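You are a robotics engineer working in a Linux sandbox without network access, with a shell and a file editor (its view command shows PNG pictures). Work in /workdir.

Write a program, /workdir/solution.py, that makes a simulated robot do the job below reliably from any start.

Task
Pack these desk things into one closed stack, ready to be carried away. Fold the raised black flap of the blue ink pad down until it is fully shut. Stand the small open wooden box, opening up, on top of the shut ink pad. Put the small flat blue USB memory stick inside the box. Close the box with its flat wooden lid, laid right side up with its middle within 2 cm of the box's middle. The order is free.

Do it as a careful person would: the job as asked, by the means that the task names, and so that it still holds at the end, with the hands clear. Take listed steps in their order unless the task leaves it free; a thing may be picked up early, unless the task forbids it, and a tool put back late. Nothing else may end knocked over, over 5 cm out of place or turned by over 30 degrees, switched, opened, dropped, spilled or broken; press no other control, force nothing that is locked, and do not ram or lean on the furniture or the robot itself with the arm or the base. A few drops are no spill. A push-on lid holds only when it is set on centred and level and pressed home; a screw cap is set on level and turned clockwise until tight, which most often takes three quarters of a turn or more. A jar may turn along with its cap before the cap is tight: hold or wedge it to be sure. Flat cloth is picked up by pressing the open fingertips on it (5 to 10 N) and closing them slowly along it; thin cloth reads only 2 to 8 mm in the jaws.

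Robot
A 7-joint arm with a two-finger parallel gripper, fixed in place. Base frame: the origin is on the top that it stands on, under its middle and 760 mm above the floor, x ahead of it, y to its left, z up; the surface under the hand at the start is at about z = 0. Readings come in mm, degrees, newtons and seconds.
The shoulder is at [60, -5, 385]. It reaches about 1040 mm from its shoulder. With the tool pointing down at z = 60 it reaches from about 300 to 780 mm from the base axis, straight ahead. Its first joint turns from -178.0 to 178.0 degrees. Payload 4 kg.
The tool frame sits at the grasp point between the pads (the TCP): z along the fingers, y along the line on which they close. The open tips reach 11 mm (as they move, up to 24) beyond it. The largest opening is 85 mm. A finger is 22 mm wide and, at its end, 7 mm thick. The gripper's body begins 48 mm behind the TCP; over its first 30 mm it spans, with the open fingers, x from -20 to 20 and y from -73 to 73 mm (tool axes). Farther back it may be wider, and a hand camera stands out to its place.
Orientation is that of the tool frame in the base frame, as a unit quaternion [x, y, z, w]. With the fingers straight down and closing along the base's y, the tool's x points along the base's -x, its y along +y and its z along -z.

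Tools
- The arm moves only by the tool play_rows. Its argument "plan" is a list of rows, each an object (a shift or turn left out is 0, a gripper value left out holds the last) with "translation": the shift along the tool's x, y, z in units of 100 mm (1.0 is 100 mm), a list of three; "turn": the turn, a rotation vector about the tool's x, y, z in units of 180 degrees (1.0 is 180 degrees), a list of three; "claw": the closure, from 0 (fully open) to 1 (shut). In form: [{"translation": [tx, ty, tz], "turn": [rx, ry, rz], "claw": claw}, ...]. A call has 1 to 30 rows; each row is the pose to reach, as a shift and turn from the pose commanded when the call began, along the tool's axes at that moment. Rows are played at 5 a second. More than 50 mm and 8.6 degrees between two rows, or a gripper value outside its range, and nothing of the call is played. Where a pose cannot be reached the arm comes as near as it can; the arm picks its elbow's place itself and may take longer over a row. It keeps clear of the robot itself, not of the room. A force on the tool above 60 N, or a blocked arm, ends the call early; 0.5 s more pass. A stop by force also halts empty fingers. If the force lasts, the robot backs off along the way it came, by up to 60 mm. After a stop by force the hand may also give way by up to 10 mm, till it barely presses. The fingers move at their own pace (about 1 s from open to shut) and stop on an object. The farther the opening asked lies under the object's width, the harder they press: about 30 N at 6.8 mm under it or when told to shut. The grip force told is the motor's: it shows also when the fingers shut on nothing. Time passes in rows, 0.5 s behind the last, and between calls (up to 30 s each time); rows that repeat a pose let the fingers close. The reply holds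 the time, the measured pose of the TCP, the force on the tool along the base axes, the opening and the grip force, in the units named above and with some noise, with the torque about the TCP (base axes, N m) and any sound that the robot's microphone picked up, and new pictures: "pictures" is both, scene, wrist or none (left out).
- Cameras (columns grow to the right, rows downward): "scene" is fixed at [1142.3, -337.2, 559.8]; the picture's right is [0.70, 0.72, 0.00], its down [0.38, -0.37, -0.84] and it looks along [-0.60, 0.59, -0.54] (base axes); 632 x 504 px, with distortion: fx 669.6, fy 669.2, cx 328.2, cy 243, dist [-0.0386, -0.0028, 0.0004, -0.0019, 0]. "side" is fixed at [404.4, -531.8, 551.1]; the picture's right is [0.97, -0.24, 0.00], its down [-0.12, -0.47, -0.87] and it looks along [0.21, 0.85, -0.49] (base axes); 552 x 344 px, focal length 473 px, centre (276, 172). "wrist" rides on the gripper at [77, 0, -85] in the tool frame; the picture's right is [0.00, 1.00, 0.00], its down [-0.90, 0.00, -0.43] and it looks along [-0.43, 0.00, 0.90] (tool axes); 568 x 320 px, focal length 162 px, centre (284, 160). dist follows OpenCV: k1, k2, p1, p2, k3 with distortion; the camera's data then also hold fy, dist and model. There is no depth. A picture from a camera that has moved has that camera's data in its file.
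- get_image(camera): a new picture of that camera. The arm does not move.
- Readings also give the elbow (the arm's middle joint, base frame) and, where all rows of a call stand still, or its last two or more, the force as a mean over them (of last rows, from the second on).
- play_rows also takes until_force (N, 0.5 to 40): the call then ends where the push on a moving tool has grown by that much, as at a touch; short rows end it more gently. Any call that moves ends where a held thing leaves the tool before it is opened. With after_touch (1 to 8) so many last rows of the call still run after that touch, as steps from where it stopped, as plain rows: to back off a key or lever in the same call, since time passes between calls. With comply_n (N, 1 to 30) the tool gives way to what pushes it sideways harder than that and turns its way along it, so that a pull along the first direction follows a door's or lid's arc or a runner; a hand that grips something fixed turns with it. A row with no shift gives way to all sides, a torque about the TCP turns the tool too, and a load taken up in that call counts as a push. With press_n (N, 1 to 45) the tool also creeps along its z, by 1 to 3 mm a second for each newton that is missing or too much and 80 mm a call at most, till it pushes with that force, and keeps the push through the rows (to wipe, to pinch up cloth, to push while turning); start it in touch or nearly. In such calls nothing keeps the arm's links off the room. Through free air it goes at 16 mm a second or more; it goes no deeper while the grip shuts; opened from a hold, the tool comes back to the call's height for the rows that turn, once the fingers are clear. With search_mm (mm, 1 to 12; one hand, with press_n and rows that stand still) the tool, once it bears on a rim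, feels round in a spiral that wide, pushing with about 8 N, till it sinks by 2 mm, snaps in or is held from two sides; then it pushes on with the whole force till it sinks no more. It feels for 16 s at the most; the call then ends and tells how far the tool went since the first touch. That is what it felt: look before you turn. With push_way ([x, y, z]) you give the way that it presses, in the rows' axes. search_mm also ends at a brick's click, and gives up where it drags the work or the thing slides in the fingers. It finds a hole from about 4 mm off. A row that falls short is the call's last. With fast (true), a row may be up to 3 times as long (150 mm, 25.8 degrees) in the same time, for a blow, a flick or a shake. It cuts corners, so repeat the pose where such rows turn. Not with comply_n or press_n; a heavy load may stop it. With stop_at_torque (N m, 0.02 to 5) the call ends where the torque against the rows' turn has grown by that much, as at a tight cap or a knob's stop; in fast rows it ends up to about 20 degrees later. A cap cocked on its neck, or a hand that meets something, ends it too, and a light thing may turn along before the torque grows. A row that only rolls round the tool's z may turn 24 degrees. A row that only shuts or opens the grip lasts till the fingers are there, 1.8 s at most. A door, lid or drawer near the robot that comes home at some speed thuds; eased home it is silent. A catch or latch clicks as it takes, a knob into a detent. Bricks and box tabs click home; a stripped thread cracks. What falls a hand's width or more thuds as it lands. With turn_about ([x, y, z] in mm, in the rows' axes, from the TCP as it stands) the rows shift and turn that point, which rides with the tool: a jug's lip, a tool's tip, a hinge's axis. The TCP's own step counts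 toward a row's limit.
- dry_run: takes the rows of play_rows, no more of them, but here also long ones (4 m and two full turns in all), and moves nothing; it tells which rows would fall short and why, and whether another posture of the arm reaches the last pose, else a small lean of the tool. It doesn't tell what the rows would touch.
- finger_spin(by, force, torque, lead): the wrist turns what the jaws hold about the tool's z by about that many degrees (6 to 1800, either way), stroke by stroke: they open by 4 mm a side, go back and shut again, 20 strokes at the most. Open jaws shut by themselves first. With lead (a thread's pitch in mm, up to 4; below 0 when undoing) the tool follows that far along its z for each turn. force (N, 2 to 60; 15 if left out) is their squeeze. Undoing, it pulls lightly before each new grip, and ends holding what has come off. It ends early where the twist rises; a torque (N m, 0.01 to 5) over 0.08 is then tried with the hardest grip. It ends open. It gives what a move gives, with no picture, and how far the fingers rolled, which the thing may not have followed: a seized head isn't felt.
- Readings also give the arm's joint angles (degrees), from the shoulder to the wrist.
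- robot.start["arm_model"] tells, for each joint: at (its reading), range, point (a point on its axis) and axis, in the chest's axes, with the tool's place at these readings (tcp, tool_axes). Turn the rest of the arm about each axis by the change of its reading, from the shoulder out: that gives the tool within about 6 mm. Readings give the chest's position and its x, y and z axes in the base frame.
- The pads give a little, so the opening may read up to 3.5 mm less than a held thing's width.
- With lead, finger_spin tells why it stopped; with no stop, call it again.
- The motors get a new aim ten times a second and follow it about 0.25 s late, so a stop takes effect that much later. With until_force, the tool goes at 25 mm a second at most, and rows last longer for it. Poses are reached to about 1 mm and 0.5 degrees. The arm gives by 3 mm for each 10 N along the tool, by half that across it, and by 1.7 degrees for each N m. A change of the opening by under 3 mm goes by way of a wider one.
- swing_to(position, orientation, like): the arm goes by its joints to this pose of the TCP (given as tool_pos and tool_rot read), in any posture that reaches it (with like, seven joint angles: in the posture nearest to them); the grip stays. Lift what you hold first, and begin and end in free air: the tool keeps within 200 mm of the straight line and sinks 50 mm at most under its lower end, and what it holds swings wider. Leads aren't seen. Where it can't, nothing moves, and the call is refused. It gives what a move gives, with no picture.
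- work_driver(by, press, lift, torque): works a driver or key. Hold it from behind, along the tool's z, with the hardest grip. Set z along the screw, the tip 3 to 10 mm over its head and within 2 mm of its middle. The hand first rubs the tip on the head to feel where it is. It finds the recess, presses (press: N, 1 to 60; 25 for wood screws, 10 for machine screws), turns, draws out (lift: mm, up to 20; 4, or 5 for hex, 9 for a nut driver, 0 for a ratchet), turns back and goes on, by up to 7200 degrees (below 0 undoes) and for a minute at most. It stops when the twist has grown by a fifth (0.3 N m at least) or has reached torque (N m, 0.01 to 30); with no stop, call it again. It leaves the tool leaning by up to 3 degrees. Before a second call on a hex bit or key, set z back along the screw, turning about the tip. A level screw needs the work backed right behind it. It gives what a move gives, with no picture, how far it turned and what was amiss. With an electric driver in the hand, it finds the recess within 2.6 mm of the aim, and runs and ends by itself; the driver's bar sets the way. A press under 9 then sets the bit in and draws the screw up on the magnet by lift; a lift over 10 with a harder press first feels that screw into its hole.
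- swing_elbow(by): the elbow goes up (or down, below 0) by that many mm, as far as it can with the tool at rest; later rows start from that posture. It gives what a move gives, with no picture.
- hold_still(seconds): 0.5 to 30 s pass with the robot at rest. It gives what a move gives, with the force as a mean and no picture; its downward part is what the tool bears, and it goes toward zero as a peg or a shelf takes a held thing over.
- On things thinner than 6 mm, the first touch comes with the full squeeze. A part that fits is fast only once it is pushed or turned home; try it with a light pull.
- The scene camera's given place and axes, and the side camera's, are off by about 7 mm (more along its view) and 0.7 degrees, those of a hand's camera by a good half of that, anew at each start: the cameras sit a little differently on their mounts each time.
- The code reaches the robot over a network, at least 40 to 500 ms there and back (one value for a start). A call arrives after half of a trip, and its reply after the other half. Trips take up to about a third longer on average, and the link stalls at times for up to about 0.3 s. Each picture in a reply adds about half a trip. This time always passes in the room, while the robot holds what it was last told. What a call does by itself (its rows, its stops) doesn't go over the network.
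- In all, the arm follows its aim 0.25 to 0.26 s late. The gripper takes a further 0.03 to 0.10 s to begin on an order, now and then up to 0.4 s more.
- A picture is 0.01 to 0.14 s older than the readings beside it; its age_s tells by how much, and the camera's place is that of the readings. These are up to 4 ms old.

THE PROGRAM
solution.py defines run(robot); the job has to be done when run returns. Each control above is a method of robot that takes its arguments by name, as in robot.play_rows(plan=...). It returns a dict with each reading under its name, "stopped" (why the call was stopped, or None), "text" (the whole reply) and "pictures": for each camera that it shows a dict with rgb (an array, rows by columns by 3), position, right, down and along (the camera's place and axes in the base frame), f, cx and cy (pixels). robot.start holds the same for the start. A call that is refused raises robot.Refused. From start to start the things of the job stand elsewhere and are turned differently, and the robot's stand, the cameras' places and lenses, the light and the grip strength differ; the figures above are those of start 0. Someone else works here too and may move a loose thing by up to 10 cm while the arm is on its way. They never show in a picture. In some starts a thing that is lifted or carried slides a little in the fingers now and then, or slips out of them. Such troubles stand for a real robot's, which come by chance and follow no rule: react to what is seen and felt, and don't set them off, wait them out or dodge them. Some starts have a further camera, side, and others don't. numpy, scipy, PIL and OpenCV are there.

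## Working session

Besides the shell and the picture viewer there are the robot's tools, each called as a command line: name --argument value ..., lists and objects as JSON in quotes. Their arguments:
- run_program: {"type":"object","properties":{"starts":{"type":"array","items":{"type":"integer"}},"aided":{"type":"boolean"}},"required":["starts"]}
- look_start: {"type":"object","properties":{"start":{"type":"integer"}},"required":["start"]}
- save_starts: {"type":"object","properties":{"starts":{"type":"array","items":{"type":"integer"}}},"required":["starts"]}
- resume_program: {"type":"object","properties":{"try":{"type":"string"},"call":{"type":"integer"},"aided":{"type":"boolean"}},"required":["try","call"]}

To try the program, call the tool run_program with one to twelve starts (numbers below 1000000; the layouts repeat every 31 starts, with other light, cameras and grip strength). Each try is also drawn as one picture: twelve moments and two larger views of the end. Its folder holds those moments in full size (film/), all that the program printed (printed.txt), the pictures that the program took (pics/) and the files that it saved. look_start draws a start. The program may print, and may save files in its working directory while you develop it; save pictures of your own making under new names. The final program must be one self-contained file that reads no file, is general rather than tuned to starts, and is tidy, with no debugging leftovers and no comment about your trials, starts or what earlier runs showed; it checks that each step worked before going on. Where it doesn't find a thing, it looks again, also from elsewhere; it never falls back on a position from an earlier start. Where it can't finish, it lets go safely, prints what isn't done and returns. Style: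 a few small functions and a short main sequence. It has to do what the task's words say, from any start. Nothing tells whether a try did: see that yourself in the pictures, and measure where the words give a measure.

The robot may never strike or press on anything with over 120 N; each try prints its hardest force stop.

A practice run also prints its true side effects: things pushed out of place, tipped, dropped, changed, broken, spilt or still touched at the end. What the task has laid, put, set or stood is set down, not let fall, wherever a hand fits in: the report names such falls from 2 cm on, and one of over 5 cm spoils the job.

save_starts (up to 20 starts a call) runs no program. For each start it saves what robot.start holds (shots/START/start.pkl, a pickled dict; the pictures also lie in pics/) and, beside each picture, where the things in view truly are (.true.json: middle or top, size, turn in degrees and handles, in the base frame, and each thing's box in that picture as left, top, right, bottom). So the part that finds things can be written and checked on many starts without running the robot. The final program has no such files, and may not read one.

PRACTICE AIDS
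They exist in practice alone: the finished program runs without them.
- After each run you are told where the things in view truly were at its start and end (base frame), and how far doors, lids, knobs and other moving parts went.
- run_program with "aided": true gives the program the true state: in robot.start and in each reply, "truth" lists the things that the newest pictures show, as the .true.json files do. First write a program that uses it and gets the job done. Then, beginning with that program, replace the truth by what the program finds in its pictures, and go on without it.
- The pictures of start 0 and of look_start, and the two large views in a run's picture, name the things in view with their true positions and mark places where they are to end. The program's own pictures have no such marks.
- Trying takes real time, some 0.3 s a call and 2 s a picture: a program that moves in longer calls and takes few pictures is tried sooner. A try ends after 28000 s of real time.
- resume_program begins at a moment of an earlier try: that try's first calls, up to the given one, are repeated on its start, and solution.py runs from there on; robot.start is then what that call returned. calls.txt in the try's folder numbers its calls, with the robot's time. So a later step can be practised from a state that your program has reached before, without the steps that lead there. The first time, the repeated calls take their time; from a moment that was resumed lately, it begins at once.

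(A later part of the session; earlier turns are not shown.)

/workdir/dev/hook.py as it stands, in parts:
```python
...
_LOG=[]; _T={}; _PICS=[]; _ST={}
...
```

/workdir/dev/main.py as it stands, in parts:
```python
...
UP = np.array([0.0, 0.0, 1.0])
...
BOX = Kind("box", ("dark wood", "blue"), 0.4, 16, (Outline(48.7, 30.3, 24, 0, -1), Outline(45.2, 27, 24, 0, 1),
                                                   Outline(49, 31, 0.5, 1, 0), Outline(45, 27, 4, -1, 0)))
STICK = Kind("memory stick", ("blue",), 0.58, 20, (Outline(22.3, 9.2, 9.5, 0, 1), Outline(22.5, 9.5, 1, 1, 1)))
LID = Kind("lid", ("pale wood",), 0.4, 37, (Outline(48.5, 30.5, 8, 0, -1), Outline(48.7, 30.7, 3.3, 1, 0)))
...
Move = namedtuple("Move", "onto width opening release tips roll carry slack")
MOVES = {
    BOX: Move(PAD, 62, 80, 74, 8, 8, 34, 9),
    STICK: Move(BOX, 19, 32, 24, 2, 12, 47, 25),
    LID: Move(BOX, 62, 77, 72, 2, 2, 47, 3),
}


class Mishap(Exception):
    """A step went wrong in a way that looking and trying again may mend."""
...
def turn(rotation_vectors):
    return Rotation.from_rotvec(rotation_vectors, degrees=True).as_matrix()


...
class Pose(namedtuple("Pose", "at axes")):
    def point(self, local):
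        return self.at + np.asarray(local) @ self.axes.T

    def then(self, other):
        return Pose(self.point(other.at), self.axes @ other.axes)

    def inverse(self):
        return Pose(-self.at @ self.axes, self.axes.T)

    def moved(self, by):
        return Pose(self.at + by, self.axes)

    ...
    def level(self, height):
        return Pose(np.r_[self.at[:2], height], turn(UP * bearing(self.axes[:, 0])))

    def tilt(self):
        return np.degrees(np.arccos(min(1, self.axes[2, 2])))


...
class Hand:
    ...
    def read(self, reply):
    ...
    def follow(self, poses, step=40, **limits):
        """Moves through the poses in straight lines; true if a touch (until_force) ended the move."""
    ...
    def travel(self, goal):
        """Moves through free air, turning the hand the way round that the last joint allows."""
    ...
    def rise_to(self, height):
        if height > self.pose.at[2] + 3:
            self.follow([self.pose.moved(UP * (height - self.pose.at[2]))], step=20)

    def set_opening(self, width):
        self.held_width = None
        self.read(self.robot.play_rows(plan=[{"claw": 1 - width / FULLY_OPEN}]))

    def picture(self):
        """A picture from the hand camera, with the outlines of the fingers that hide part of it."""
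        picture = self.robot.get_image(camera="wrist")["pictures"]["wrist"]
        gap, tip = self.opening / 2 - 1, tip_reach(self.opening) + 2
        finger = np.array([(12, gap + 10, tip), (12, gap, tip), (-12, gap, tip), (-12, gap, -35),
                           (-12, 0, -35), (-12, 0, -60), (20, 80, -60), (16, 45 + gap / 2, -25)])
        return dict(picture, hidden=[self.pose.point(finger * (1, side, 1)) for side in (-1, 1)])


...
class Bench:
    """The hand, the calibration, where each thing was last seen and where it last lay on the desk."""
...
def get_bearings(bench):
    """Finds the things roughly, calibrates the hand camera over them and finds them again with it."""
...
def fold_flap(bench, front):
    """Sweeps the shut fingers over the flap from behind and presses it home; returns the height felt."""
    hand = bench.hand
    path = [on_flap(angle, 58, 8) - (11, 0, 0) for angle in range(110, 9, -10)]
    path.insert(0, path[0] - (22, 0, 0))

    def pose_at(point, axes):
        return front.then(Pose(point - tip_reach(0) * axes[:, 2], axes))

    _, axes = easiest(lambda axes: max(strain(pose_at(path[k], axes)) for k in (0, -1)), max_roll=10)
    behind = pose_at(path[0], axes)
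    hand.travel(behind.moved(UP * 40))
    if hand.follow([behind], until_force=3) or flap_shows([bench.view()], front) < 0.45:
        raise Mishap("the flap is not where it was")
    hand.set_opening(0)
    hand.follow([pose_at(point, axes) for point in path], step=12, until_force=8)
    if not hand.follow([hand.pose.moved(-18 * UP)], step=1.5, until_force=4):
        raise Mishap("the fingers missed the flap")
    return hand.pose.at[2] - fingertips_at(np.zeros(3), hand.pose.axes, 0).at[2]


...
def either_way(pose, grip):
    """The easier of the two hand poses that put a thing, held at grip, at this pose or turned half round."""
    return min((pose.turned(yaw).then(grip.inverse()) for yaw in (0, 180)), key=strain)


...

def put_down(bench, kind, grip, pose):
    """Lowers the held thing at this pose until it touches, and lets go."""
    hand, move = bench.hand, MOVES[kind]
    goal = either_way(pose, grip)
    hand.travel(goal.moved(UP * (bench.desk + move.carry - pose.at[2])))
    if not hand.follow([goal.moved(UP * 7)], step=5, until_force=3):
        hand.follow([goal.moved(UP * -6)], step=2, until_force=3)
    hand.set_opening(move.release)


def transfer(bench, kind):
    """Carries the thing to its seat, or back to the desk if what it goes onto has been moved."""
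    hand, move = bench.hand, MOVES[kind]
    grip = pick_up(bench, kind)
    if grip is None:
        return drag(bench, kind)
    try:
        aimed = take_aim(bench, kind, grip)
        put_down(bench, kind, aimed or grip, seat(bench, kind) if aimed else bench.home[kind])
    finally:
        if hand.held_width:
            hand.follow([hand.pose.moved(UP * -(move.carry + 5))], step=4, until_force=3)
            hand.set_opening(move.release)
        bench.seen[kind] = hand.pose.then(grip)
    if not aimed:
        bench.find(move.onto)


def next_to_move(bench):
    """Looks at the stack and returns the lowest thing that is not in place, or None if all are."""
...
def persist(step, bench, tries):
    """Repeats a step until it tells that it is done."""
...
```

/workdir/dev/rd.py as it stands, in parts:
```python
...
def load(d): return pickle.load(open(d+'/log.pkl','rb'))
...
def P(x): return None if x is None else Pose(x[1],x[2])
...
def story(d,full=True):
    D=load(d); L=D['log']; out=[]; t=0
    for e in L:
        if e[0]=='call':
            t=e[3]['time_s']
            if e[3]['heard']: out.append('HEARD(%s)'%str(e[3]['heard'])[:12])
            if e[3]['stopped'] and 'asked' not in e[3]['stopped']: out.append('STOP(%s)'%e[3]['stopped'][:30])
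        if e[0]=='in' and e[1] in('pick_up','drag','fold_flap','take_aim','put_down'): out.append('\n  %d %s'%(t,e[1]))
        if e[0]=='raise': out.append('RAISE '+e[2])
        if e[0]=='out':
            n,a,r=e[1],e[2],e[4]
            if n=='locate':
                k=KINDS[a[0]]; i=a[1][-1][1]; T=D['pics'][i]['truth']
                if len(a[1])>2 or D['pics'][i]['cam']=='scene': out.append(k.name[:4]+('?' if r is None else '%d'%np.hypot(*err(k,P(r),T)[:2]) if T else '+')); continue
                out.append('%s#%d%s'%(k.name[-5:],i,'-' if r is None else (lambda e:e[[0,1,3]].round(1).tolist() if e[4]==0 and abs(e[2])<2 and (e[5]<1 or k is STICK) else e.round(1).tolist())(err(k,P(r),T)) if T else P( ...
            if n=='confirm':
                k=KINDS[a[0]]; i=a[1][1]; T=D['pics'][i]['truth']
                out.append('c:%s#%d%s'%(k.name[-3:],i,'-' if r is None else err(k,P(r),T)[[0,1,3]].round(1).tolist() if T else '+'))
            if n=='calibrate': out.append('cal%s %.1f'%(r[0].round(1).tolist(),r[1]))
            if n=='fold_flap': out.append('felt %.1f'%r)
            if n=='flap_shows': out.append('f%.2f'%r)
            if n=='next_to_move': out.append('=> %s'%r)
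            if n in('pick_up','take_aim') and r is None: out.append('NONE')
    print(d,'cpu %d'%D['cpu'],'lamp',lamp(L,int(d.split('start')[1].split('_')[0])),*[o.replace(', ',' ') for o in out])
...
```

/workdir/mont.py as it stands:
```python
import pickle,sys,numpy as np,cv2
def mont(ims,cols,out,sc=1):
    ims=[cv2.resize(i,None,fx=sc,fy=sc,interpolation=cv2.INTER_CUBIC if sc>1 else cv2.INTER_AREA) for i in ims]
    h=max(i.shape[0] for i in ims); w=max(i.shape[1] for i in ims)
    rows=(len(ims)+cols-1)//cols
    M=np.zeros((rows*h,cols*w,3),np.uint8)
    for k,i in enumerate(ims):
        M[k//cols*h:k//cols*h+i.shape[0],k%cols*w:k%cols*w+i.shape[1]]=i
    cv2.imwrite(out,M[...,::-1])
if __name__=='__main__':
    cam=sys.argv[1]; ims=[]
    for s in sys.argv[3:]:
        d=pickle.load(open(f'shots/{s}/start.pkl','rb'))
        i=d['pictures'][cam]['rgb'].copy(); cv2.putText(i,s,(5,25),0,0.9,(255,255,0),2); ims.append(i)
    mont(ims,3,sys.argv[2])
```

run_program --starts '[0,10,20,1,2,29]' --aided true

```text
start 0: the program ran to its end; ended at 292 s after 182 calls; force stops 0; side effects: none; picture: runs/013_start0/film.png
truly, at the start (base frame, mm): ink pad lid middle [646.0, 166.0, 41.0], turned to 110.1 degrees (shut 0.0, open 180.0); wooden card box middle [865.0, 193.0, 12.0], turned 145.0 degrees; ink pad middle [700.0, 173.0, 7.0], turned 97.0 degrees; blue memory stick middle [770.0, 42.0, 5.0], turned 0.0 degrees; wooden lid middle [587.0, 75.0, 4.0], turned 0.0 degrees; battery pack middle [460.0, 350.0, 28.0], turned 0.0 degrees; spray bottle trigger middle [555.0, 487.0, 180.0], turned to -0.0 degrees (shut 0.0, open 20.0); battery pack middle [450.0, 420.0, 28.0], turned 10.0 degrees; lid middle [620.0, 530.0, 210.0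], turned 0.0 degrees; spray bottle middle [525.0, 495.0, 112.0], turned 165.0 degrees; battery charger middle [370.0, 400.0, 17.0], turned 0.0 degrees; keyboard middle [280.0, 185.0, 13.0], turned 1.0 degrees; water bottle middle [620.0, 530.0, 107.0], turned 0.0 degrees; orange memory stick middle [270.0, 308.0, 5.0], turned 20.0 degrees; microfibre cloth middle [727.0, 419.0, 3.0]
truly, at the end (base frame, mm): ink pad lid middle [701.0, 173.0, 14.0], turned to -0.0 degrees (shut 0.0, open 180.0); wooden card box middle [699.0, 173.0, 28.0], turned -82.0 degrees; ink pad middle [701.0, 173.0, 7.0], turned 97.0 degrees; blue memory stick middle [698.0, 177.0, 25.0], turned 9.0 degrees; wooden lid middle [698.0, 173.0, 41.0], turned 97.0 degrees; microfibre cloth middle [727.0, 419.0, 3.0]; sponge middle [1010.0, 175.0, 16.0]; battery pack middle [460.0, 350.0, 28.0], turned 0.0 degrees; spray bottle trigger middle [555.0, 487.0, 180.0], turned to -0.0 degrees (shut 0.0, open 20.0); battery pack middle [450.0, 420.0, 28.0], turned 10.0 degrees; water bottle middle [620.0, 530.0, 107.0], turned 0.0 degrees; spray bottle middle [525.0, 495.0, 112.0], turned 165.0 degrees; lid middle [620.0, 530.0, 210.0], turned 0.0 degrees; cordless desk lamp middle [940.0, 451.0, 228.0], turned 0.0 degrees; battery charger middle [370.0, 400.0, 17.0], turned 0.0 degrees; keyboard middle [280.0, 185.0, 13.0], turned 1.0 degrees
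truly, parts that move: ink pad lid turns from 0 (shut) to 180 (open) degrees: 110.1 at the start, -0 to 110.1 on the way, -0 at the end; spray bottle trigger turns from 0 (shut) to 20 (open) degrees: -0 at the start, -0 to -0 on the way, -0 at the end; desk lamp switch slides from 0 (shut) to 2 (open) mm: -0 at the start, -0 to -0 on the way, -0 at the end
The stack is packed.

start 10: the program ran to its end; ended at 274 s after 172 calls; force stops 0; side effects: none; picture: runs/013_start10/film.png
truly, at the start (base frame, mm): ink pad lid middle [772.0, 51.0, 41.0], turned to 110.1 degrees (shut 0.0, open 180.0); wooden card box middle [833.0, 268.0, 12.0], turned -16.0 degrees; ink pad middle [724.0, 76.0, 7.0], turned -118.0 degrees; blue memory stick middle [820.0, 92.0, 5.0], turned 0.0 degrees; wooden lid middle [539.0, 21.0, 4.0], turned 0.0 degrees
truly, at the end (base frame, mm): ink pad lid middle [724.0, 77.0, 14.0], turned to -0.0 degrees (shut 0.0, open 180.0); wooden card box middle [722.0, 78.0, 28.0], turned 63.0 degrees; ink pad middle [724.0, 77.0, 7.0], turned -118.0 degrees; blue memory stick middle [723.0, 81.0, 25.0], turned -25.0 degrees; wooden lid middle [722.0, 79.0, 41.0], turned 63.0 degrees; sponge middle [1060.0, 225.0, 16.0]; battery pack middle [510.0, 400.0, 28.0], turned 0.0 degrees; keyboard middle [330.0, 235.0, 13.0], turned 1.0 degrees; microfibre cloth middle [777.0, 469.0, 3.0]
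truly, parts that move: ink pad lid turns from 0 (shut) to 180 (open) degrees: 110.1 at the start, -0 to 110.1 on the way, -0 at the end; spray bottle trigger turns from 0 (shut) to 20 (open) degrees: -0 at the start, -0 to -0 on the way, -0 at the end; desk lamp switch slides from 0 (shut) to 2 (open) mm: -0 at the start, -0 to -0 on the way, -0 at the end
The stack is packed.

start 20: the program ran to its end; ended at 233 s after 183 calls; force stops 0; side effects: none; picture: runs/013_start20/film.png
truly, at the start (base frame, mm): ink pad lid middle [626.0, 189.0, 1.0], turned to 110.1 degrees (shut 0.0, open 180.0); wooden card box middle [539.0, 166.0, -28.0], turned -131.0 degrees; ink pad middle [677.0, 210.0, -33.0], turned 112.0 degrees; blue memory stick middle [480.0, 308.0, -35.0], turned 180.0 degrees; wooden lid middle [782.0, 348.0, -36.0], turned 180.0 degrees; sponge middle [240.0, 175.0, -24.0]; microfibre cloth middle [523.0, -69.0, -37.0]; cordless desk lamp middle [310.0, -101.0, 188.0], turned 180.0 degrees; lid middle [630.0, -180.0, 170.0], turned 180.0 degrees; spray bottle trigger middle [695.0, -137.0, 140.0], turned to -0.0 degrees (shut 0.0, open 20.0); water bottle middle [630.0, -180.0, 67.0], turned 180.0 degrees; desk lamp switch middle [263.0, -173.0, -18.0], slid to -0.0 (shut 0.0, open 2.0)
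truly, at the end (base frame, mm): ink pad lid middle [679.0, 210.0, -26.0], turned to -0.0 degrees (shut 0.0, open 180.0); wooden card box middle [676.0, 211.0, -12.0], turned 111.0 degrees; ink pad middle [679.0, 210.0, -33.0], turned 112.0 degrees; blue memory stick middle [673.0, 222.0, -15.0], turned 20.0 degrees; wooden lid middle [675.0, 212.0, 3.0], turned 112.0 degrees; battery pack middle [790.0, 0.0, -12.0], turned 180.0 degrees; keyboard middle [970.0, 165.0, -27.0], turned -179.0 degrees; battery pack middle [800.0, -70.0, -12.0], turned -170.0 degrees; microfibre cloth middle [523.0, -69.0, -37.0]; battery charger middle [880.0, -50.0, -23.0], turned 180.0 degrees; spray bottle trigger middle [695.0, -137.0, 140.0], turned to -0.0 degrees (shut 0.0, open 20.0); spray bottle middle [725.0, -145.0, 72.0], turned -15.0 degrees; water bottle middle [630.0, -180.0, 67.0], turned 180.0 degrees; lid middle [630.0, -180.0, 170.0], turned 180.0 degrees; sponge middle [240.0, 175.0, -24.0]
truly, parts that move: ink pad lid turns from 0 (shut) to 180 (open) degrees: 110.1 at the start, -0 to 110.1 on the way, -0 at the end; spray bottle trigger turns from 0 (shut) to 20 (open) degrees: -0 at the start, -0 to -0 on the way, -0 at the end; desk lamp switch slides from 0 (shut) to 2 (open) mm: -0 at the start, -0 to -0 on the way, -0 at the end
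The stack is packed.

start 1: the program ran to its end; ended at 306 s after 212 calls; force stops 0; side effects: none; picture: runs/013_start1/film.png
truly, at the start (base frame, mm): ink pad lid middle [682.0, 139.0, 1.0], turned to 110.1 degrees (shut 0.0, open 180.0); wooden card box middle [478.0, 79.0, -28.0], turned -13.0 degrees; ink pad middle [628.0, 147.0, -33.0], turned -98.0 degrees; blue memory stick middle [480.0, 308.0, -35.0], turned -180.0 degrees; wooden lid middle [553.0, 336.0, -36.0], turned -180.0 degrees; sponge middle [240.0, 175.0, -24.0]
truly, at the end (base frame, mm): ink pad lid middle [628.0, 147.0, -26.0], turned to -0.0 degrees (shut 0.0, open 180.0); wooden card box middle [626.0, 148.0, -12.0], turned 83.0 degrees; ink pad middle [628.0, 147.0, -33.0], turned -98.0 degrees; blue memory stick middle [625.0, 143.0, -15.0], turned 174.0 degrees; wooden lid middle [626.0, 147.0, 1.0], turned -98.0 degrees; battery pack middle [790.0, 0.0, -12.0], turned -180.0 degrees; microfibre cloth middle [523.0, -69.0, -37.0]; battery pack middle [800.0, -70.0, -12.0], turned -170.0 degrees; spray bottle trigger middle [695.0, -137.0, 140.0], turned to -0.0 degrees (shut 0.0, open 20.0); spray bottle middle [725.0, -145.0, 72.0], turned -15.0 degrees; water bottle middle [630.0, -180.0, 67.0], turned -180.0 degrees; battery charger middle [880.0, -50.0, -23.0], turned 180.0 degrees; lid middle [630.0, -180.0, 170.0], turned 180.0 degrees; keyboard middle [970.0, 165.0, -27.0], turned -179.0 degrees; orange memory stick middle [980.0, 42.0, -35.0], turned -160.0 degrees; sponge middle [240.0, 175.0, -24.0]
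truly, parts that move: ink pad lid turns from 0 (shut) to 180 (open) degrees: 110.1 at the start, -0 to 110.1 on the way, -0 at the end; spray bottle trigger turns from 0 (shut) to 20 (open) degrees: -0 at the start, -0 to -0 on the way, -0 at the end; desk lamp switch slides from 0 (shut) to 2 (open) mm: -0 at the start, -0 to -0 on the way, -0 at the end
Trying again: the box is not where it was
The stack is packed.

start 2: the program ran to its end; ended at 247 s after 202 calls; force stops 0; side effects: none; picture: runs/013_start2/film.png
truly, at the start (base frame, mm): ink pad lid middle [351.0, 502.0, 41.0], turned to 110.1 degrees (shut 0.0, open 180.0); wooden card box middle [395.0, 682.0, 12.0], turned -61.0 degrees; ink pad middle [303.0, 529.0, 7.0], turned -119.0 degrees; blue memory stick middle [515.0, 574.0, 5.0], turned 45.0 degrees; wooden lid middle [552.0, 467.0, 4.0], turned 45.0 degrees; spray bottle trigger middle [48.0, 737.0, 180.0], turned to -0.0 degrees (shut 0.0, open 20.0); battery pack middle [78.0, 573.0, 28.0], turned 45.0 degrees; battery pack middle [21.0, 615.0, 28.0], turned 55.0 degrees; battery charger middle [-21.0, 544.0, 17.0], turned 45.0 degrees; spray bottle middle [21.0, 721.0, 112.0], turned -150.0 degrees; lid middle [64.0, 813.0, 210.0], turned 45.0 degrees; orange memory stick middle [-27.0, 409.0, 5.0], turned 65.0 degrees; water bottle middle [64.0, 813.0, 107.0], turned 45.0 degrees; keyboard middle [67.0, 329.0, 13.0], turned 46.0 degrees; pen middle [-155.0, 530.0, 5.0], turned 62.0 degrees; battery charger lead middle [-134.0, 659.0, -17.0]
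truly, at the end (base frame, mm): ink pad lid middle [303.0, 529.0, 14.0], turned to -0.0 degrees (shut 0.0, open 180.0); wooden card box middle [305.0, 523.0, 28.0], turned -119.0 degrees; ink pad middle [303.0, 529.0, 7.0], turned -119.0 degrees; blue memory stick middle [307.0, 527.0, 25.0], turned -30.0 degrees; wooden lid middle [306.0, 524.0, 41.0], turned 61.0 degrees; battery pack middle [78.0, 573.0, 28.0], turned 45.0 degrees; battery pack middle [21.0, 615.0, 28.0], turned 55.0 degrees; keyboard middle [67.0, 329.0, 13.0], turned 46.0 degrees; microfibre cloth middle [218.0, 810.0, 3.0]; battery charger middle [-21.0, 544.0, 17.0], turned 45.0 degrees; spray bottle trigger middle [48.0, 737.0, 180.0], turned to -0.0 degrees (shut 0.0, open 20.0); spray bottle middle [21.0, 721.0, 112.0], turned -150.0 degrees; orange memory stick middle [-27.0, 409.0, 5.0], turned 65.0 degrees; water bottle middle [64.0, 813.0, 107.0], turned 45.0 degrees; lid middle [64.0, 813.0, 210.0], turned 45.0 degrees; sponge middle [591.0, 838.0, 16.0]
truly, parts that move: ink pad lid turns from 0 (shut) to 180 (open) degrees: 110.1 at the start, -0 to 110.1 on the way, -0 at the end; spray bottle trigger turns from 0 (shut) to 20 (open) degrees: -0 at the start, -0 to -0 on the way, -0 at the end; desk lamp switch slides from 0 (shut) to 2 (open) mm: -0 at the start, -0 to -0 on the way, -0 at the end
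Trying again: the thing slipped out of the fingers
The stack is packed.

start 29: the program ran to its end; ended at 313 s after 222 calls; force stops 0; side effects: none; picture: runs/013_start29/film.png
truly, at the start (base frame, mm): ink pad lid middle [383.0, 145.0, 41.0], turned to 110.1 degrees (shut 0.0, open 180.0); wooden card box middle [440.0, 300.0, 12.0], turned 0.0 degrees; ink pad middle [382.0, 200.0, 7.0], turned -178.0 degrees; blue memory stick middle [420.0, 92.0, 5.0], turned 0.0 degrees; wooden lid middle [408.0, -17.0, 4.0], turned 0.0 degrees; sponge middle [660.0, 225.0, 16.0]; microfibre cloth middle [377.0, 469.0, 3.0]; lid middle [270.0, 580.0, 210.0], turned 0.0 degrees; spray bottle trigger middle [205.0, 537.0, 180.0], turned to -0.0 degrees (shut 0.0, open 20.0); cordless desk lamp middle [590.0, 501.0, 228.0], turned 0.0 degrees; water bottle middle [270.0, 580.0, 107.0], turned 0.0 degrees; battery pack middle [110.0, 400.0, 28.0], turned 0.0 degrees
truly, at the end (base frame, mm): ink pad lid middle [382.0, 200.0, 14.0], turned to -0.0 degrees (shut 0.0, open 180.0); wooden card box middle [384.0, 202.0, 28.0], turned 2.0 degrees; ink pad middle [382.0, 200.0, 7.0], turned -178.0 degrees; blue memory stick middle [388.0, 202.0, 25.0], turned -90.0 degrees; wooden lid middle [383.0, 201.0, 41.0], turned 2.0 degrees; microfibre cloth middle [377.0, 469.0, 3.0]; sponge middle [660.0, 225.0, 16.0]; battery pack middle [110.0, 400.0, 28.0], turned 0.0 degrees; spray bottle trigger middle [205.0, 537.0, 180.0], turned to -0.0 degrees (shut 0.0, open 20.0); battery pack middle [100.0, 470.0, 28.0], turned 10.0 degrees; water bottle middle [270.0, 580.0, 107.0], turned 0.0 degrees; spray bottle middle [175.0, 545.0, 112.0], turned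 165.0 degrees; lid middle [270.0, 580.0, 210.0], turned 0.0 degrees; cordless desk lamp middle [590.0, 501.0, 228.0], turned 0.0 degrees; battery charger middle [20.0, 450.0, 17.0], turned 0.0 degrees; desk mains cord middle [417.0, 637.0, 13.0]
truly, parts that move: ink pad lid turns from 0 (shut) to 180 (open) degrees: 110.1 at the start, -0 to 110.1 on the way, -0 at the end; spray bottle trigger turns from 0 (shut) to 20 (open) degrees: -0 at the start, -0 to -0 on the way, -0 at the end
Trying again: the thing slipped out of the fingers
Trying again: the thing slipped out of the fingers
The stack is packed.
```

```bash
cd /workdir && python dev/rd.py runs/013_start{20,2,29,10} | cut -c1-260
```

```text
runs/013_start20 cpu 40 lamp (48, 'upper', 211.0) open81 box74 memo58 lid77 cal[2.5 -4.9 2.5 0.1 0.2 -0.1] -40.7 open2 box1 memo0 lid1 k pad#6[0.9 0.6 -0.1] f0.25 f0.93 
  41 fold_flap f0.92 HEARD(thud) felt -24.4 k pad#9- cal[2.4 -4.7 2.4 0.1 0.2 -0.1] -39.9 k pad#11[1.8 1.1 -0.4 0.1 0.0 0.0] lid#13- box#13- => box 
  87 pick_up box#15[-1.7 -0.8 0.1 -0.2 0.0 0.0] c:box#16[-1.9 -0.9 -0.0] 
  111 take_aim c:pad#17[1.5 2.5 -0.3] 
  119 put_down lid#19- box#19[1.2 0.0 0.3] stick#19- => memory stick 
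  133 pick_up stick#21[-0.8 0.6 -0.9] c:ick#22[0.0 0.1 2.1] 
  163 take_aim c:box#23[1.0 1.0 0.1] 
  174 put_down lid#25- box#25[2.3 -0.3 -0.3] stick#25[1.7 0.9 -0.5] => lid 
  188 pick_up lid#27[0.3 -1.0 0.1 -0.0 0.0 0.0] c:lid#28[0.3 -0.5 0.4] 
  212 take_aim c:box#29[2.2 1.3 0.1] 
  219 put_down lid#31[2.2 0.4 -1.9 -0.6 0.0 2.0] => None
runs/013_start2 cpu 42 lamp (1000000000.0, 0) open3 box6 memo6 lid4 cal[0.6 -0.3 8.1 0.1 0.1 0.0] -0.6 open2 box0 memo0 lid1 k pad#6[0.5 -0.2 0.1] f0.74 f0.12 
  45 fold_flap f0.92 felt 15.3 k pad#9- cal[0.5 -0.2 8.1 0.1 0.1 0.0] -0.2 k pad#11[-0.0 0.1 0.2] lid#13- box#13- => box 
  90 pick_up box#15[0.8 0.2 0.4] c:box#16[0.5 0.8 0.5] RAISE Mishap('the thing slipped out of the fingers') STOP(stopped in row 1: the held thi) lid#18- box#18- => box 
  122 pick_up box#20[0.3 -0.4 -0.2] c:box#21[-0.0 -0.1 -0.6] 
  145 take_aim c:pad#22[0.7 0.1 -0.3] 
  149 put_down lid#24- box#24[0.7 0.9 -0.1] stick#24- => memory stick 
  162 pick_up stick#26[0.3 0.6 -0.2 0.0 0.0 90.0] c:ick#27[1.0 1.0 -0.4] 
  188 take_aim c:box#28[0.7 0.6 -0.3] 
  193 put_down lid#30- box#30[1.0 1.3 -0.2 -0.3 0.0 0.0] stick#30[-0.5 -0.3 0.2] => lid 
  210 pick_up lid#32[-0.7 -1.0 0.2] c:lid#33[-0.4 -0.7 0.4] 
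  232 take_aim c:box#34[1.2 0.6 -0.3] 
  235 put_down lid#36[-0.6 -0.4 0.2] => None
runs/013_start29 cpu 56 lamp (47, 'module', 128.4) open4 box1 memo2 lid1 cal[-0.4 -0.6 -5.1 -0.1 -0.1 0.3] 1.5 open2 box0 memo0 lid0 k pad#6[-1.0 -1.4 -0.2] f0.61 f0.06 
  53 fold_flap f0.77 HEARD(thud) felt 15.6 k pad#9- cal[-0.4 -0.9 -4.7 -0.1 -0.1 0.3] 0.1 k pad#11[-1.1 -0.7 -0.4] lid#13- box#13- => box 
  100 pick_up box#15[0.4 -0.1 0.1 0.0 0.0 0.0] c:box#16[0.5 0.5 0.2] RAISE Mishap('the thing slipped out of the fingers') STOP(stopped in row 1: the held thi) lid#18- box#18- => box 
  134 pick_up box#20[0.9 -0.2 0.1 0.3 0.0 0.0] c:box#21[0.6 0.2 0.3] 
  157 take_aim c:pad#22[-1.0 -1.2 -0.5] 
  159 put_down lid#24- box#24[0.1 0.4 0.1 0.2 0.0 0.0] stick#24- => memory stick 
  174 pick_up stick#26[1.1 -0.4 -2.6] c:ick#27[2.3 -0.2 -0.1] 
  203 take_aim RAISE Mishap('the thing slipped out of the fingers') STOP(stopped in row 1: the held thi) lid#29- box#29[0.2 0.4 0.1 0.4 0.0 0.0] stick#29- => memory stick 
  216 pick_up stick#31[1.5 0.5 -0.5] c:ick#32[2.5 0.7 0.1] 
  244 take_aim c:box#33[-0.0 0.7 -0.3] 
  250 put_down lid#35- box#35[0.3 -0.6 0.5] stick#35[0.9 0.8 0.1 -0.1 0.0 90.0] => lid 
  268 pick_up lid#37[-0.2 -0.1 0.3] c:lid#38[0.9 0.7 0.1] 
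  293 take_aim c:box#39[0.2 -0.2 -0.1] 
  297 put_down lid#41[0.3 0.0 0.7] => None
runs/013_start10 cpu 42 lamp (123, 'module', 120.4) open16 box? memo12 lid19 cal[-1.6 -2.4 1.7 -0.1 0.0 0.3] -0.5 open0 box1 memo? lid2 k pad#6[0.9 -0.2 0.3] f0.92 f0.03 
  51 fold_flap f0.89 HEARD(thud) felt 15.4 k pad#9- cal[-1.6 -2.2 1.6 -0.1 0.0 0.3] -0.1 k pad#11[0.6 -0.3 0.5] lid#13- box#13- => box 
  107 pick_up box#15[-0.8 -1.4 0.1] c:box#16[-0.4 -1.2 0.5] 
  135 take_aim c:pad#17[1.1 -0.8 1.0] 
  146 put_down lid#19- box#19[-1.0 0.5 -0.0] stick#19[-0.3 0.7 0.0] => memory stick 
  163 pick_up stick#21[-0.8 0.7 -0.4] c:ick#22[1.0 0.2 -0.8] 
  198 take_aim c:box#23[-0.7 -0.1 0.2] 
  200 put_down lid#25- box#25[-0.9 0.4 -0.1 0.0 0.0 0.0] stick#25[-0.3 -0.2 -0.1 -2.0 0.0 90.0] => lid 
  220 pick_up lid#27[-0.8 -1.6 0.1] c:lid#28[-1.0 -0.6 -0.2] 
  250 take_aim c:box#29[-0.6 0.2 0.4] 
  258 put_down lid#31[-1.0 0.7 -0.0] => None
```

```bash
cd /workdir && cat > dev/t3.py <<'E'
import sys; sys.path[:0]=['dev','.']
from rd import *
for d in sys.argv[1:]:
    D=load(d); L=D['log']; out=[]
    for i,e in enumerate(L):
        if e[0]=='out' and e[1]=='put_down':
            k,grip,pose=e[2][1],P(e[2][2]),P(e[2][3])
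            r=[x for x in L[:i] if x[0]=='call'][-2][3]
            h=Pose(np.array(r['tool_pos']),Rotation.from_quat(r['tool_rot']).as_matrix()); t=h.then(grip)
            out.append('%s %s t%.1f F%.1f'%(k[-3:],(t.at-pose.at).round(1).tolist(),t.tilt(),r['wrist_force'][2]))
        if e[0]=='call' and e[3]['heard']: out.append('%s@%s %s'%(e[3]['heard'],e[2],e[3]['time_s']))
    print(d[-7:],*out)
E
python dev/t3.py runs/013_start*
```

```text
_start0 thud@{'until_force': 4} 85.3 box [0.6, 0.6, 0.1] t0.2 F0.4 ick [0.3, -0.0, 0.3] t0.1 F1.1 lid [-0.1, 0.5, 0.3] t0.4 F0.2
_start1 box [-0.4, 0.6, -0.0] t0.1 F0.1 ick [-0.3, -0.2, -0.3] t0.3 F0.9 lid [0.3, 0.4, 0.2] t0.1 F-0.3
start10 thud@{'until_force': 4} 76.0 box [1.1, -0.4, -0.0] t0.1 F0.9 ick [0.2, -0.7, 0.0] t0.2 F0.3 lid [0.1, 0.5, 2.2] t0.3 F0.4
_start2 box [1.9, -0.7, 5.3] t0.4 F0.8 ick [-0.1, 0.4, -0.1] t0.2 F-0.1 lid [1.1, 0.3, 1.7] t0.3 F-1.4
start20 thud@{'until_force': 4} 64.0 box [-0.0, 0.1, 0.4] t0.0 F1.1 ick [-0.4, 0.4, 2.1] t0.1 F0.6 lid [0.2, 0.0, 2.9] t0.2 F0.6
start29 thud@{'until_force': 4} 75.7 box [0.8, 0.7, -0.1] t0.1 F0.2 ick [-0.0, 1.0, -0.1] t0.1 F0.8 lid [-0.0, 0.1, 0.1] t0.1 F0.3
```

```bash
cd /workdir && python - <<'E'
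s=open('dev/main.py').read()
def rep(a,b):
    global s
    assert s.count(a)==1,(s.count(a),a)
    s=s.replace(a,b)
rep('''        hand.follow([goal.moved(UP * -6)], step=2, until_force=3)
''','''        hand.follow([goal.moved(UP * -6)], step=2, until_force=3)
    if kind is LID and 1.2 < hand.pose.at[2] - goal.at[2] < 5:
        hand.feel_round()
''')
rep('''    def picture(self):''','''    def feel_round(self):
        """Circles on the rim that the held thing bears on, until the thing sinks in."""
        self.read(self.robot.play_rows(plan=[{}], press_n=6, search_mm=4, push_way=(-UP @ self.pose.axes).tolist()))

    def picture(self):''')
rep("step=1.5, until_force=4","step=0.8, until_force=4")
open('dev/main.py','w').write(s)
E
cat > dev/x1.py <<'E'

_pd=put_down
_OFF=[None]
def put_down(bench,kind,grip,pose):
    if _OFF[0] is not None: pose=pose.then(Pose(np.r_[_OFF[0][:2],0],turn(UP*_OFF[0][2])))
    return _pd(bench,kind,grip,pose)
_fr=Hand.feel_round
def _feel(self):
    z=self.pose.at.copy()
    r=self.robot.play_rows(plan=[{}], press_n=6, search_mm=4, push_way=(-UP @ self.pose.axes).tolist())
    self.read(r); print('  feel',(self.pose.at-z).round(1),str(r['stopped'])[:60],[l[:110] for l in r['text'].split('\n') if 'search' in l.lower() or 'felt' in l.lower()][:1])
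Hand.feel_round=_feel
def _run(robot):
    bench=Bench(robot); get_bearings(bench); persist(shut_flap,bench,3); persist(build_stack,bench,10)
    for off in (3,0,0),(0,3,0),(-2.5,-2.5,0),(0,0,3):
        _OFF[0]=off
        transfer(bench,LID); next_to_move(bench)
        c=lambda n: np.array(_T[n]['centre'])
        print(off,(c('wooden lid')-c('wooden card box')).round(1),(c('wooden card box')-c('ink pad')).round(1),_T['wooden lid']['tilt'])
E
cat dev/main.py dev/hook.py dev/x1.py > solution.py
```

```text
(no output)
```

run_program --starts '[0]' --aided true

```text
start 0: the program ran to its end; ended at 500 s after 310 calls; force stops 0; side effects: none; picture: runs/014_start0/film.png
truly, at the start (base frame, mm): ink pad lid middle [646.0, 166.0, 41.0], turned to 110.1 degrees (shut 0.0, open 180.0); wooden card box middle [865.0, 193.0, 12.0], turned 145.0 degrees; ink pad middle [700.0, 173.0, 7.0], turned 97.0 degrees; blue memory stick middle [770.0, 42.0, 5.0], turned 0.0 degrees; wooden lid middle [587.0, 75.0, 4.0], turned 0.0 degrees; battery pack middle [460.0, 350.0, 28.0], turned 0.0 degrees; spray bottle trigger middle [555.0, 487.0, 180.0], turned to -0.0 degrees (shut 0.0, open 20.0); battery pack middle [450.0, 420.0, 28.0], turned 10.0 degrees; lid middle [620.0, 530.0, 210.0], turned 0.0 degrees; spray bottle middle [525.0, 495.0, 112.0], turned 165.0 degrees; battery charger middle [370.0, 400.0, 17.0], turned 0.0 degrees; keyboard middle [280.0, 185.0, 13.0], turned 1.0 degrees; water bottle middle [620.0, 530.0, 107.0], turned 0.0 degrees; orange memory stick middle [270.0, 308.0, 5.0], turned 20.0 degrees; microfibre cloth middle [727.0, 419.0, 3.0]
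truly, at the end (base frame, mm): ink pad lid middle [700.0, 174.0, 14.0], turned to -0.0 degrees (shut 0.0, open 180.0); wooden card box middle [699.0, 175.0, 28.0], turned -79.0 degrees; ink pad middle [700.0, 174.0, 7.0], turned 97.0 degrees; blue memory stick middle [698.0, 178.0, 25.0], turned 12.0 degrees; wooden lid middle [698.0, 174.0, 41.0], turned 101.0 degrees; microfibre cloth middle [727.0, 419.0, 3.0]; battery pack middle [460.0, 350.0, 28.0], turned 0.0 degrees; sponge middle [1010.0, 175.0, 16.0]; spray bottle trigger middle [555.0, 487.0, 180.0], turned to -0.0 degrees (shut 0.0, open 20.0); battery pack middle [450.0, 420.0, 28.0], turned 10.0 degrees; water bottle middle [620.0, 530.0, 107.0], turned 0.0 degrees; spray bottle middle [525.0, 495.0, 112.0], turned 165.0 degrees; lid middle [620.0, 530.0, 210.0], turned 0.0 degrees; cordless desk lamp middle [940.0, 451.0, 228.0], turned 0.0 degrees; battery charger middle [370.0, 400.0, 17.0], turned 0.0 degrees; keyboard middle [280.0, 185.0, 13.0], turned 1.0 degrees
truly, parts that move: ink pad lid turns from 0 (shut) to 180 (open) degrees: 110.1 at the start, -0 to 110.1 on the way, -0 at the end; spray bottle trigger turns from 0 (shut) to 20 (open) degrees: -0 at the start, -0 to -0 on the way, -0 at the end; desk lamp switch slides from 0 (shut) to 2 (open) mm: -0 at the start, -0 to -0 on the way, -0 at the end
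  feel [-0.2  2.3 -1.5] None []
(3, 0, 0) [ 0.  3. 15.] [-2.  2. 21.] 2
  feel [ 0.2  0.  -1.3] None []
(0, 3, 0) [-4.  2. 16.] [-1.  1. 21.] 0
(-2.5, -2.5, 0) [ 3. -1. 15.] [-1.  2. 21.] 3
  feel [-0.6 -1.5 -3.8] None []
(0, 0, 3) [-1. -1. 13.] [-1.  1. 21.] 0
```

```bash
cd /workdir && cat > dev/t4.py <<'E'
import sys; sys.path[:0]=['dev','.']
from rd import *
D=load(sys.argv[1]); a,b=float(sys.argv[2]),float(sys.argv[3])
for e in D['log']:
    if e[0]=='call' and a<=e[3]['time_s']<=b: r=e[3]; print(e[1][:5],e[2] if e[1]!='swing_to' else '',r['time_s'],r['tool_pos'],r['opening'],(r['stopped'] or '')[:40],r['wrist_force'],r['heard'] or '')
E
python dev/t4.py runs/013_start2 140 150; python - <<'E'
import sys; sys.path[:0]=['dev','.']
from rd import *
D=load('runs/013_start2')
for i in (21,22,23): print(i,{k:D['pics'][i]['truth']['wooden card box'][k] for k in('centre','yaw','tilt')})
for i in (33,34,35): print(i,{k:D['pics'][i]['truth']['wooden lid'][k] for k in('centre','yaw','tilt')})
mont([D['pics'][i]['pic']['rgb'] for i in (21,22,33,34)],2,'v/a.png')
E
```

```text
play_ {'until_force': 4} 141.2 [402.4, 676.2, 29.8] 79.9  [-0.5, -0.2, -0.8] 
play_ {} 143.7 [402.1, 676.3, 30.9] 62.0  [-1.0, -0.6, 1.5] 
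play_ {} 145.6 [400.6, 675.9, 64.5] 62.0  [0.6, -0.7, -0.6] 
play_ {} 147.2 [382.0, 558.6, 65.4] 62.0  [-0.4, -0.4, -0.8] 
play_ {} 148.7 [352.8, 441.6, 64.4] 62.0  [-0.7, 0.5, -0.9] 
play_ {} 149.5 [357.6, 441.0, 64.4] 62.0  [-1.6, 0.3, -1.3] 
21 {'centre': [398.0, 681.0, 12.0], 'yaw': -60.0, 'tilt': 0}
22 {'centre': [361.0, 447.0, 41.0], 'yaw': -119.0, 'tilt': 2}
23 {'centre': [304.0, 524.0, 28.0], 'yaw': -119.0, 'tilt': 0}
33 {'centre': [552.0, 467.0, 4.0], 'yaw': 45.0, 'tilt': 0}
34 {'centre': [362.0, 440.0, 53.0], 'yaw': 61.0, 'tilt': 0}
35 {'centre': [306.0, 524.0, 41.0], 'yaw': 61.0, 'tilt': 0}
```

View /workdir/v/a.png

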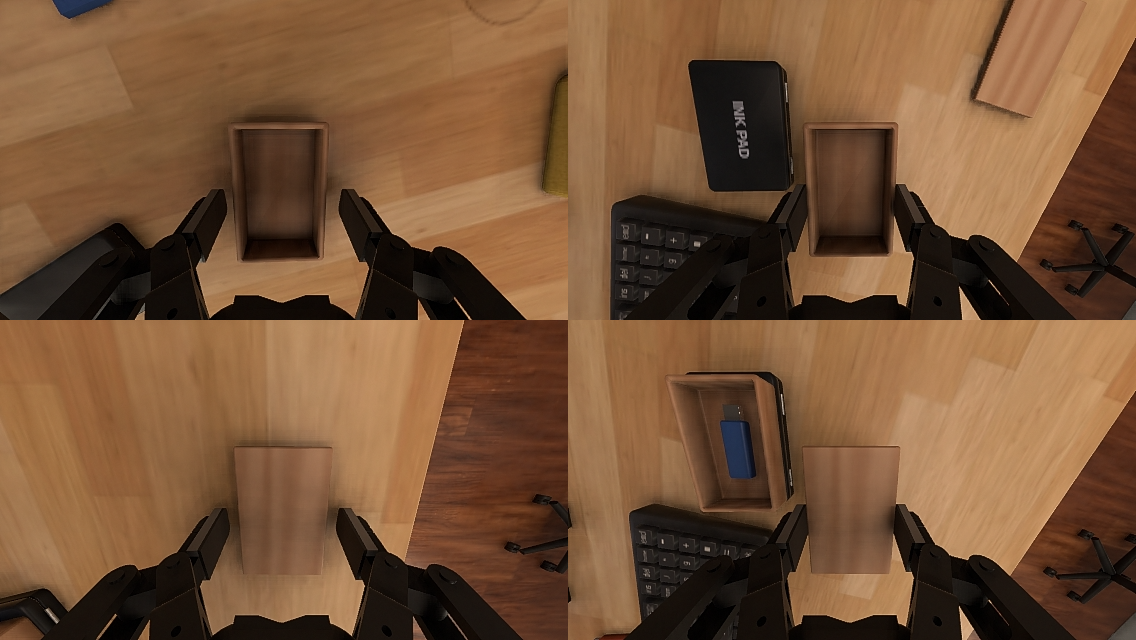

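```bash
cd /workdir && python - <<'E'
s=open('dev/main.py').read()
def rep(a,b):
    global s
    assert s.count(a)==1,(s.count(a),a)
    s=s.replace(a,b)
a=s.index('    def feel_round'); b=s.index('    def picture(self)'); s=s[:a]+s[b:]
a=s.index('def put_down'); b=s.index('def transfer')
s=s[:a]+'''def put_down(bench, kind, grip, pose):
    """Lowers the held thing at this pose until it touches; the lid is tried round about until it sinks in."""
    hand, move = bench.hand, MOVES[kind]
    goal, heights = either_way(pose, grip), []
    hand.travel(goal.moved(UP * (bench.desk + move.carry - pose.at[2])))
    for nudge in NUDGES if kind is LID else NUDGES[:1]:
        aim = goal.moved(pose.axes[:, :2] @ nudge)
        hand.rise_to(aim.at[2] + 8)
        hand.follow([aim.moved(UP * 8)], step=5, until_force=3)
        hand.follow([aim.moved(UP * -6)], step=2, until_force=3)
        heights.append(hand.pose.at[2] - aim.at[2])
        if heights[-1] < max(1, max(heights) - 2):
            break
    hand.set_opening(move.release)


'''+s[b:]
rep('''    LID: Move(BOX, 62, 77, 72, 2, 2, 47, 3),
}
''','''    LID: Move(BOX, 62, 77, 72, 2, 2, 47, 6),
}
NUDGES = ((0, 0), (2.5, 0), (-2.5, 0), (0, 2.5), (0, -2.5), (0, 0))
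''')
open('dev/main.py','w').write(s)
E
cat > dev/x2.py <<'E'

# messy drops: the first few put_downs of each kind end in a drop near the seat
_pd=put_down; _N={BOX:2,STICK:3,LID:4}; _R=[None]
def put_down(bench,kind,grip,pose):
    if _R[0] is None: _R[0]=np.random.default_rng(int(abs(bench.mount[0])*1e4))
    if _N[kind]>0 and pose.at[2]>bench.desk+10:
        _N[kind]-=1; r=_R[0]; hand=bench.hand; goal=either_way(pose,grip).moved(UP*(bench.desk+MOVES[kind].carry-pose.at[2]))
        t=r.uniform(0.15,0.75); hand.travel(goal.moved((hand.pose.at-goal.at)*t))
        hand.set_opening(MOVES[kind].width+10); hand.robot.hold_still(seconds=1); hand.picture()
        n={BOX:'wooden card box',STICK:'blue memory stick',LID:'wooden lid'}[kind]
        _LOG.append(('note','DROP %s %s tilt %s #%d'%(n[-5:],pose.level(bench.desk).inverse().point(_T[n]['centre']).round().tolist(),_T[n]['tilt'],len(_PICS)-1)))
        raise Mishap('drop')
    return _pd(bench,kind,grip,pose)
_ps=persist
def persist(step,bench,tries): return _ps(step,bench,tries+12*(tries>10))
def print(*a): pass
E
python - <<'E'
r=open('/workdir/dev/rd.py').read()
r=r.replace("        if e[0]=='raise'","        if e[0]=='note': out.append(e[1])\n        if e[0]=='raise'")
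r=r.replace("if e[0]=='in' and e[1] in('pick_up','drag','fold_flap','take_aim','put_down'): out.append('\\n  %d %s'%(t,e[1]))","if e[0]=='in' and e[1] in('pick_up','drag','fold_flap','take_aim','put_down'): out.append(('\\n  %d '%t if e[1] in('pick_up','fold_flap') else '')+e[1][:4].upper())")
open('/workdir/dev/rd.py','w').write(r)
E
cat dev/main.py dev/hook.py dev/x2.py > solution.py
```

```text
(no output)
```

run_program --starts '[7,12,3]' --aided true

```text
start 7: the program ran to its end; ended at 820 s after 542 calls; force stops 0; side effects: none; picture: runs/015_start7/film.png
truly, at the start (base frame, mm): ink pad lid middle [586.0, 254.0, 41.0], turned to 110.1 degrees (shut 0.0, open 180.0); wooden card box middle [640.0, 300.0, 12.0], turned 0.0 degrees; ink pad middle [597.0, 200.0, 7.0], turned 11.0 degrees; blue memory stick middle [620.0, 92.0, 5.0], turned 0.0 degrees; wooden lid middle [487.0, 34.0, 4.0], turned 0.0 degrees; spray bottle trigger middle [405.0, 537.0, 180.0], turned to -0.0 degrees (shut 0.0, open 20.0); lid middle [470.0, 580.0, 210.0], turned 0.0 degrees; battery pack middle [310.0, 400.0, 28.0], turned 0.0 degrees; spray bottle middle [375.0, 545.0, 112.0], turned 165.0 degrees; water bottle middle [470.0, 580.0, 107.0], turned 0.0 degrees; battery pack middle [300.0, 470.0, 28.0], turned 10.0 degrees; microfibre cloth middle [577.0, 469.0, 3.0]; battery charger middle [220.0, 450.0, 17.0], turned 0.0 degrees; desk mains plug middle [580.0, 688.0, 170.0], turned 0.0 degrees; keyboard middle [130.0, 235.0, 13.0], turned 1.0 degrees; orange memory stick middle [120.0, 358.0, 5.0], turned 20.0 degrees
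truly, at the end (base frame, mm): ink pad lid middle [598.0, 201.0, 14.0], turned to -0.0 degrees (shut 0.0, open 180.0); wooden card box middle [596.0, 206.0, 28.0], turned 10.0 degrees; ink pad middle [598.0, 201.0, 7.0], turned 11.0 degrees; blue memory stick middle [600.0, 206.0, 25.0], turned -81.0 degrees; wooden lid middle [596.0, 206.0, 41.0], turned 9.0 degrees; microfibre cloth middle [577.0, 469.0, 3.0]; sponge middle [860.0, 225.0, 16.0]; battery pack middle [310.0, 400.0, 28.0], turned 0.0 degrees; spray bottle trigger middle [405.0, 537.0, 180.0], turned to -0.0 degrees (shut 0.0, open 20.0); water bottle middle [470.0, 580.0, 107.0], turned 0.0 degrees; battery pack middle [300.0, 470.0, 28.0], turned 10.0 degrees; cordless desk lamp middle [790.0, 501.0, 228.0], turned 0.0 degrees; spray bottle middle [375.0, 545.0, 112.0], turned 165.0 degrees; lid middle [470.0, 580.0, 210.0], turned 0.0 degrees
truly, parts that move: ink pad lid turns from 0 (shut) to 180 (open) degrees: 110.1 at the start, -0 to 110.1 on the way, -0 at the end; spray bottle trigger turns from 0 (shut) to 20 (open) degrees: -0 at the start, -0 to -0 on the way, -0 at the end

start 12: the program ran to its end; ended at 591 s after 507 calls; force stops 0; side effects: none; picture: runs/015_start12/film.png
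truly, at the start (base frame, mm): ink pad lid middle [624.0, 189.0, 1.0], turned to 110.1 degrees (shut 0.0, open 180.0); wooden card box middle [533.0, 133.0, -28.0], turned 89.0 degrees; ink pad middle [668.0, 157.0, -33.0], turned 54.0 degrees; blue memory stick middle [480.0, 308.0, -35.0], turned 180.0 degrees; wooden lid middle [600.0, 385.0, -36.0], turned 180.0 degrees; desk mains plug middle [520.0, -288.0, 130.0], turned 180.0 degrees; lid middle [630.0, -180.0, 170.0], turned 180.0 degrees; water bottle middle [630.0, -180.0, 67.0], turned 180.0 degrees; spray bottle trigger middle [695.0, -137.0, 140.0], turned to -0.0 degrees (shut 0.0, open 20.0); desk mains cord middle [483.0, -237.0, -27.0]; cordless desk lamp middle [310.0, -101.0, 188.0], turned 180.0 degrees; microfibre cloth middle [523.0, -69.0, -37.0]; spray bottle middle [725.0, -145.0, 72.0], turned -15.0 degrees; desk lamp switch middle [263.0, -173.0, -18.0], slid to -0.0 (shut 0.0, open 2.0); battery pack middle [800.0, -70.0, -12.0], turned -170.0 degrees; battery pack middle [790.0, 0.0, -12.0], turned 180.0 degrees
truly, at the end (base frame, mm): ink pad lid middle [669.0, 157.0, -26.0], turned to -0.0 degrees (shut 0.0, open 180.0); wooden card box middle [669.0, 156.0, -12.0], turned 55.0 degrees; ink pad middle [669.0, 157.0, -33.0], turned 54.0 degrees; blue memory stick middle [647.0, 153.0, -15.0], turned -35.0 degrees; wooden lid middle [626.0, 166.0, -11.0], turned -125.0 degrees; battery pack middle [790.0, 0.0, -12.0], turned 180.0 degrees; microfibre cloth middle [523.0, -69.0, -37.0]; spray bottle trigger middle [695.0, -137.0, 140.0], turned to -0.0 degrees (shut 0.0, open 20.0); sponge middle [240.0, 175.0, -24.0]; battery pack middle [800.0, -70.0, -12.0], turned -170.0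 degrees; lid middle [630.0, -180.0, 170.0], turned 180.0 degrees
truly, parts that move: ink pad lid turns from 0 (shut) to 180 (open) degrees: 110.1 at the start, -0 to 110.1 on the way, -0 at the end; spray bottle trigger turns from 0 (shut) to 20 (open) degrees: -0 at the start, -0 to -0 on the way, -0 at the end; desk lamp switch slides from 0 (shut) to 2 (open) mm: -0 at the start, -0 to -0 on the way, -0 at the end

start 3: the program ran to its end; ended at 2131 s after 1240 calls; force stops 0; side effects: none; picture: runs/015_start3/film.png
truly, at the start (base frame, mm): ink pad lid middle [552.0, 136.0, 41.0], turned to 110.1 degrees (shut 0.0, open 180.0); wooden card box middle [662.0, 195.0, 12.0], turned 142.0 degrees; ink pad middle [499.0, 149.0, 7.0], turned -104.0 degrees; blue memory stick middle [620.0, 92.0, 5.0], turned 0.0 degrees; wooden lid middle [537.0, 36.0, 4.0], turned 0.0 degrees; spray bottle trigger middle [405.0, 537.0, 180.0], turned to -0.0 degrees (shut 0.0, open 20.0); lid middle [470.0, 580.0, 210.0], turned 0.0 degrees; spray bottle middle [375.0, 545.0, 112.0], turned 165.0 degrees; battery pack middle [310.0, 400.0, 28.0], turned 0.0 degrees; battery pack middle [300.0, 470.0, 28.0], turned 10.0 degrees; water bottle middle [470.0, 580.0, 107.0], turned 0.0 degrees; battery charger middle [220.0, 450.0, 17.0], turned 0.0 degrees; microfibre cloth middle [577.0, 469.0, 3.0]; desk mains plug middle [580.0, 688.0, 170.0], turned 0.0 degrees; orange memory stick middle [120.0, 358.0, 5.0], turned 20.0 degrees; keyboard middle [130.0, 235.0, 13.0], turned 1.0 degrees
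truly, at the end (base frame, mm): ink pad lid middle [498.0, 162.0, 14.0], turned to -0.0 degrees (shut 0.0, open 180.0); wooden card box middle [499.0, 163.0, 28.0], turned -97.0 degrees; ink pad middle [498.0, 162.0, 7.0], turned -98.0 degrees; blue memory stick middle [503.0, 147.0, 25.0], turned -12.0 degrees; wooden lid middle [601.0, 161.0, 4.0], turned 77.0 degrees; battery pack middle [310.0, 400.0, 28.0], turned 0.0 degrees; microfibre cloth middle [577.0, 469.0, 3.0]; battery pack middle [300.0, 470.0, 28.0], turned 10.0 degrees; sponge middle [860.0, 225.0, 16.0]; keyboard middle [130.0, 235.0, 13.0], turned 1.0 degrees; spray bottle trigger middle [405.0, 537.0, 180.0], turned to -0.0 degrees (shut 0.0, open 20.0); spray bottle middle [375.0, 545.0, 112.0], turned 165.0 degrees; battery charger middle [220.0, 450.0, 17.0], turned 0.0 degrees; water bottle middle [470.0, 580.0, 107.0], turned 0.0 degrees; lid middle [470.0, 580.0, 210.0], turned 0.0 degrees; orange memory stick middle [120.0, 358.0, 5.0], turned 20.0 degrees
truly, parts that move: ink pad lid turns from 0 (shut) to 180 (open) degrees: 110.1 at the start, -0 to 110.1 on the way, -0 at the end; spray bottle trigger turns from 0 (shut) to 20 (open) degrees: -0 at the start, -0 to -0 on the way, -0 at the end; desk lamp switch slides from 0 (shut) to 2 (open) mm: -0 at the start, -0 to -0 on the way, -0 at the end
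```

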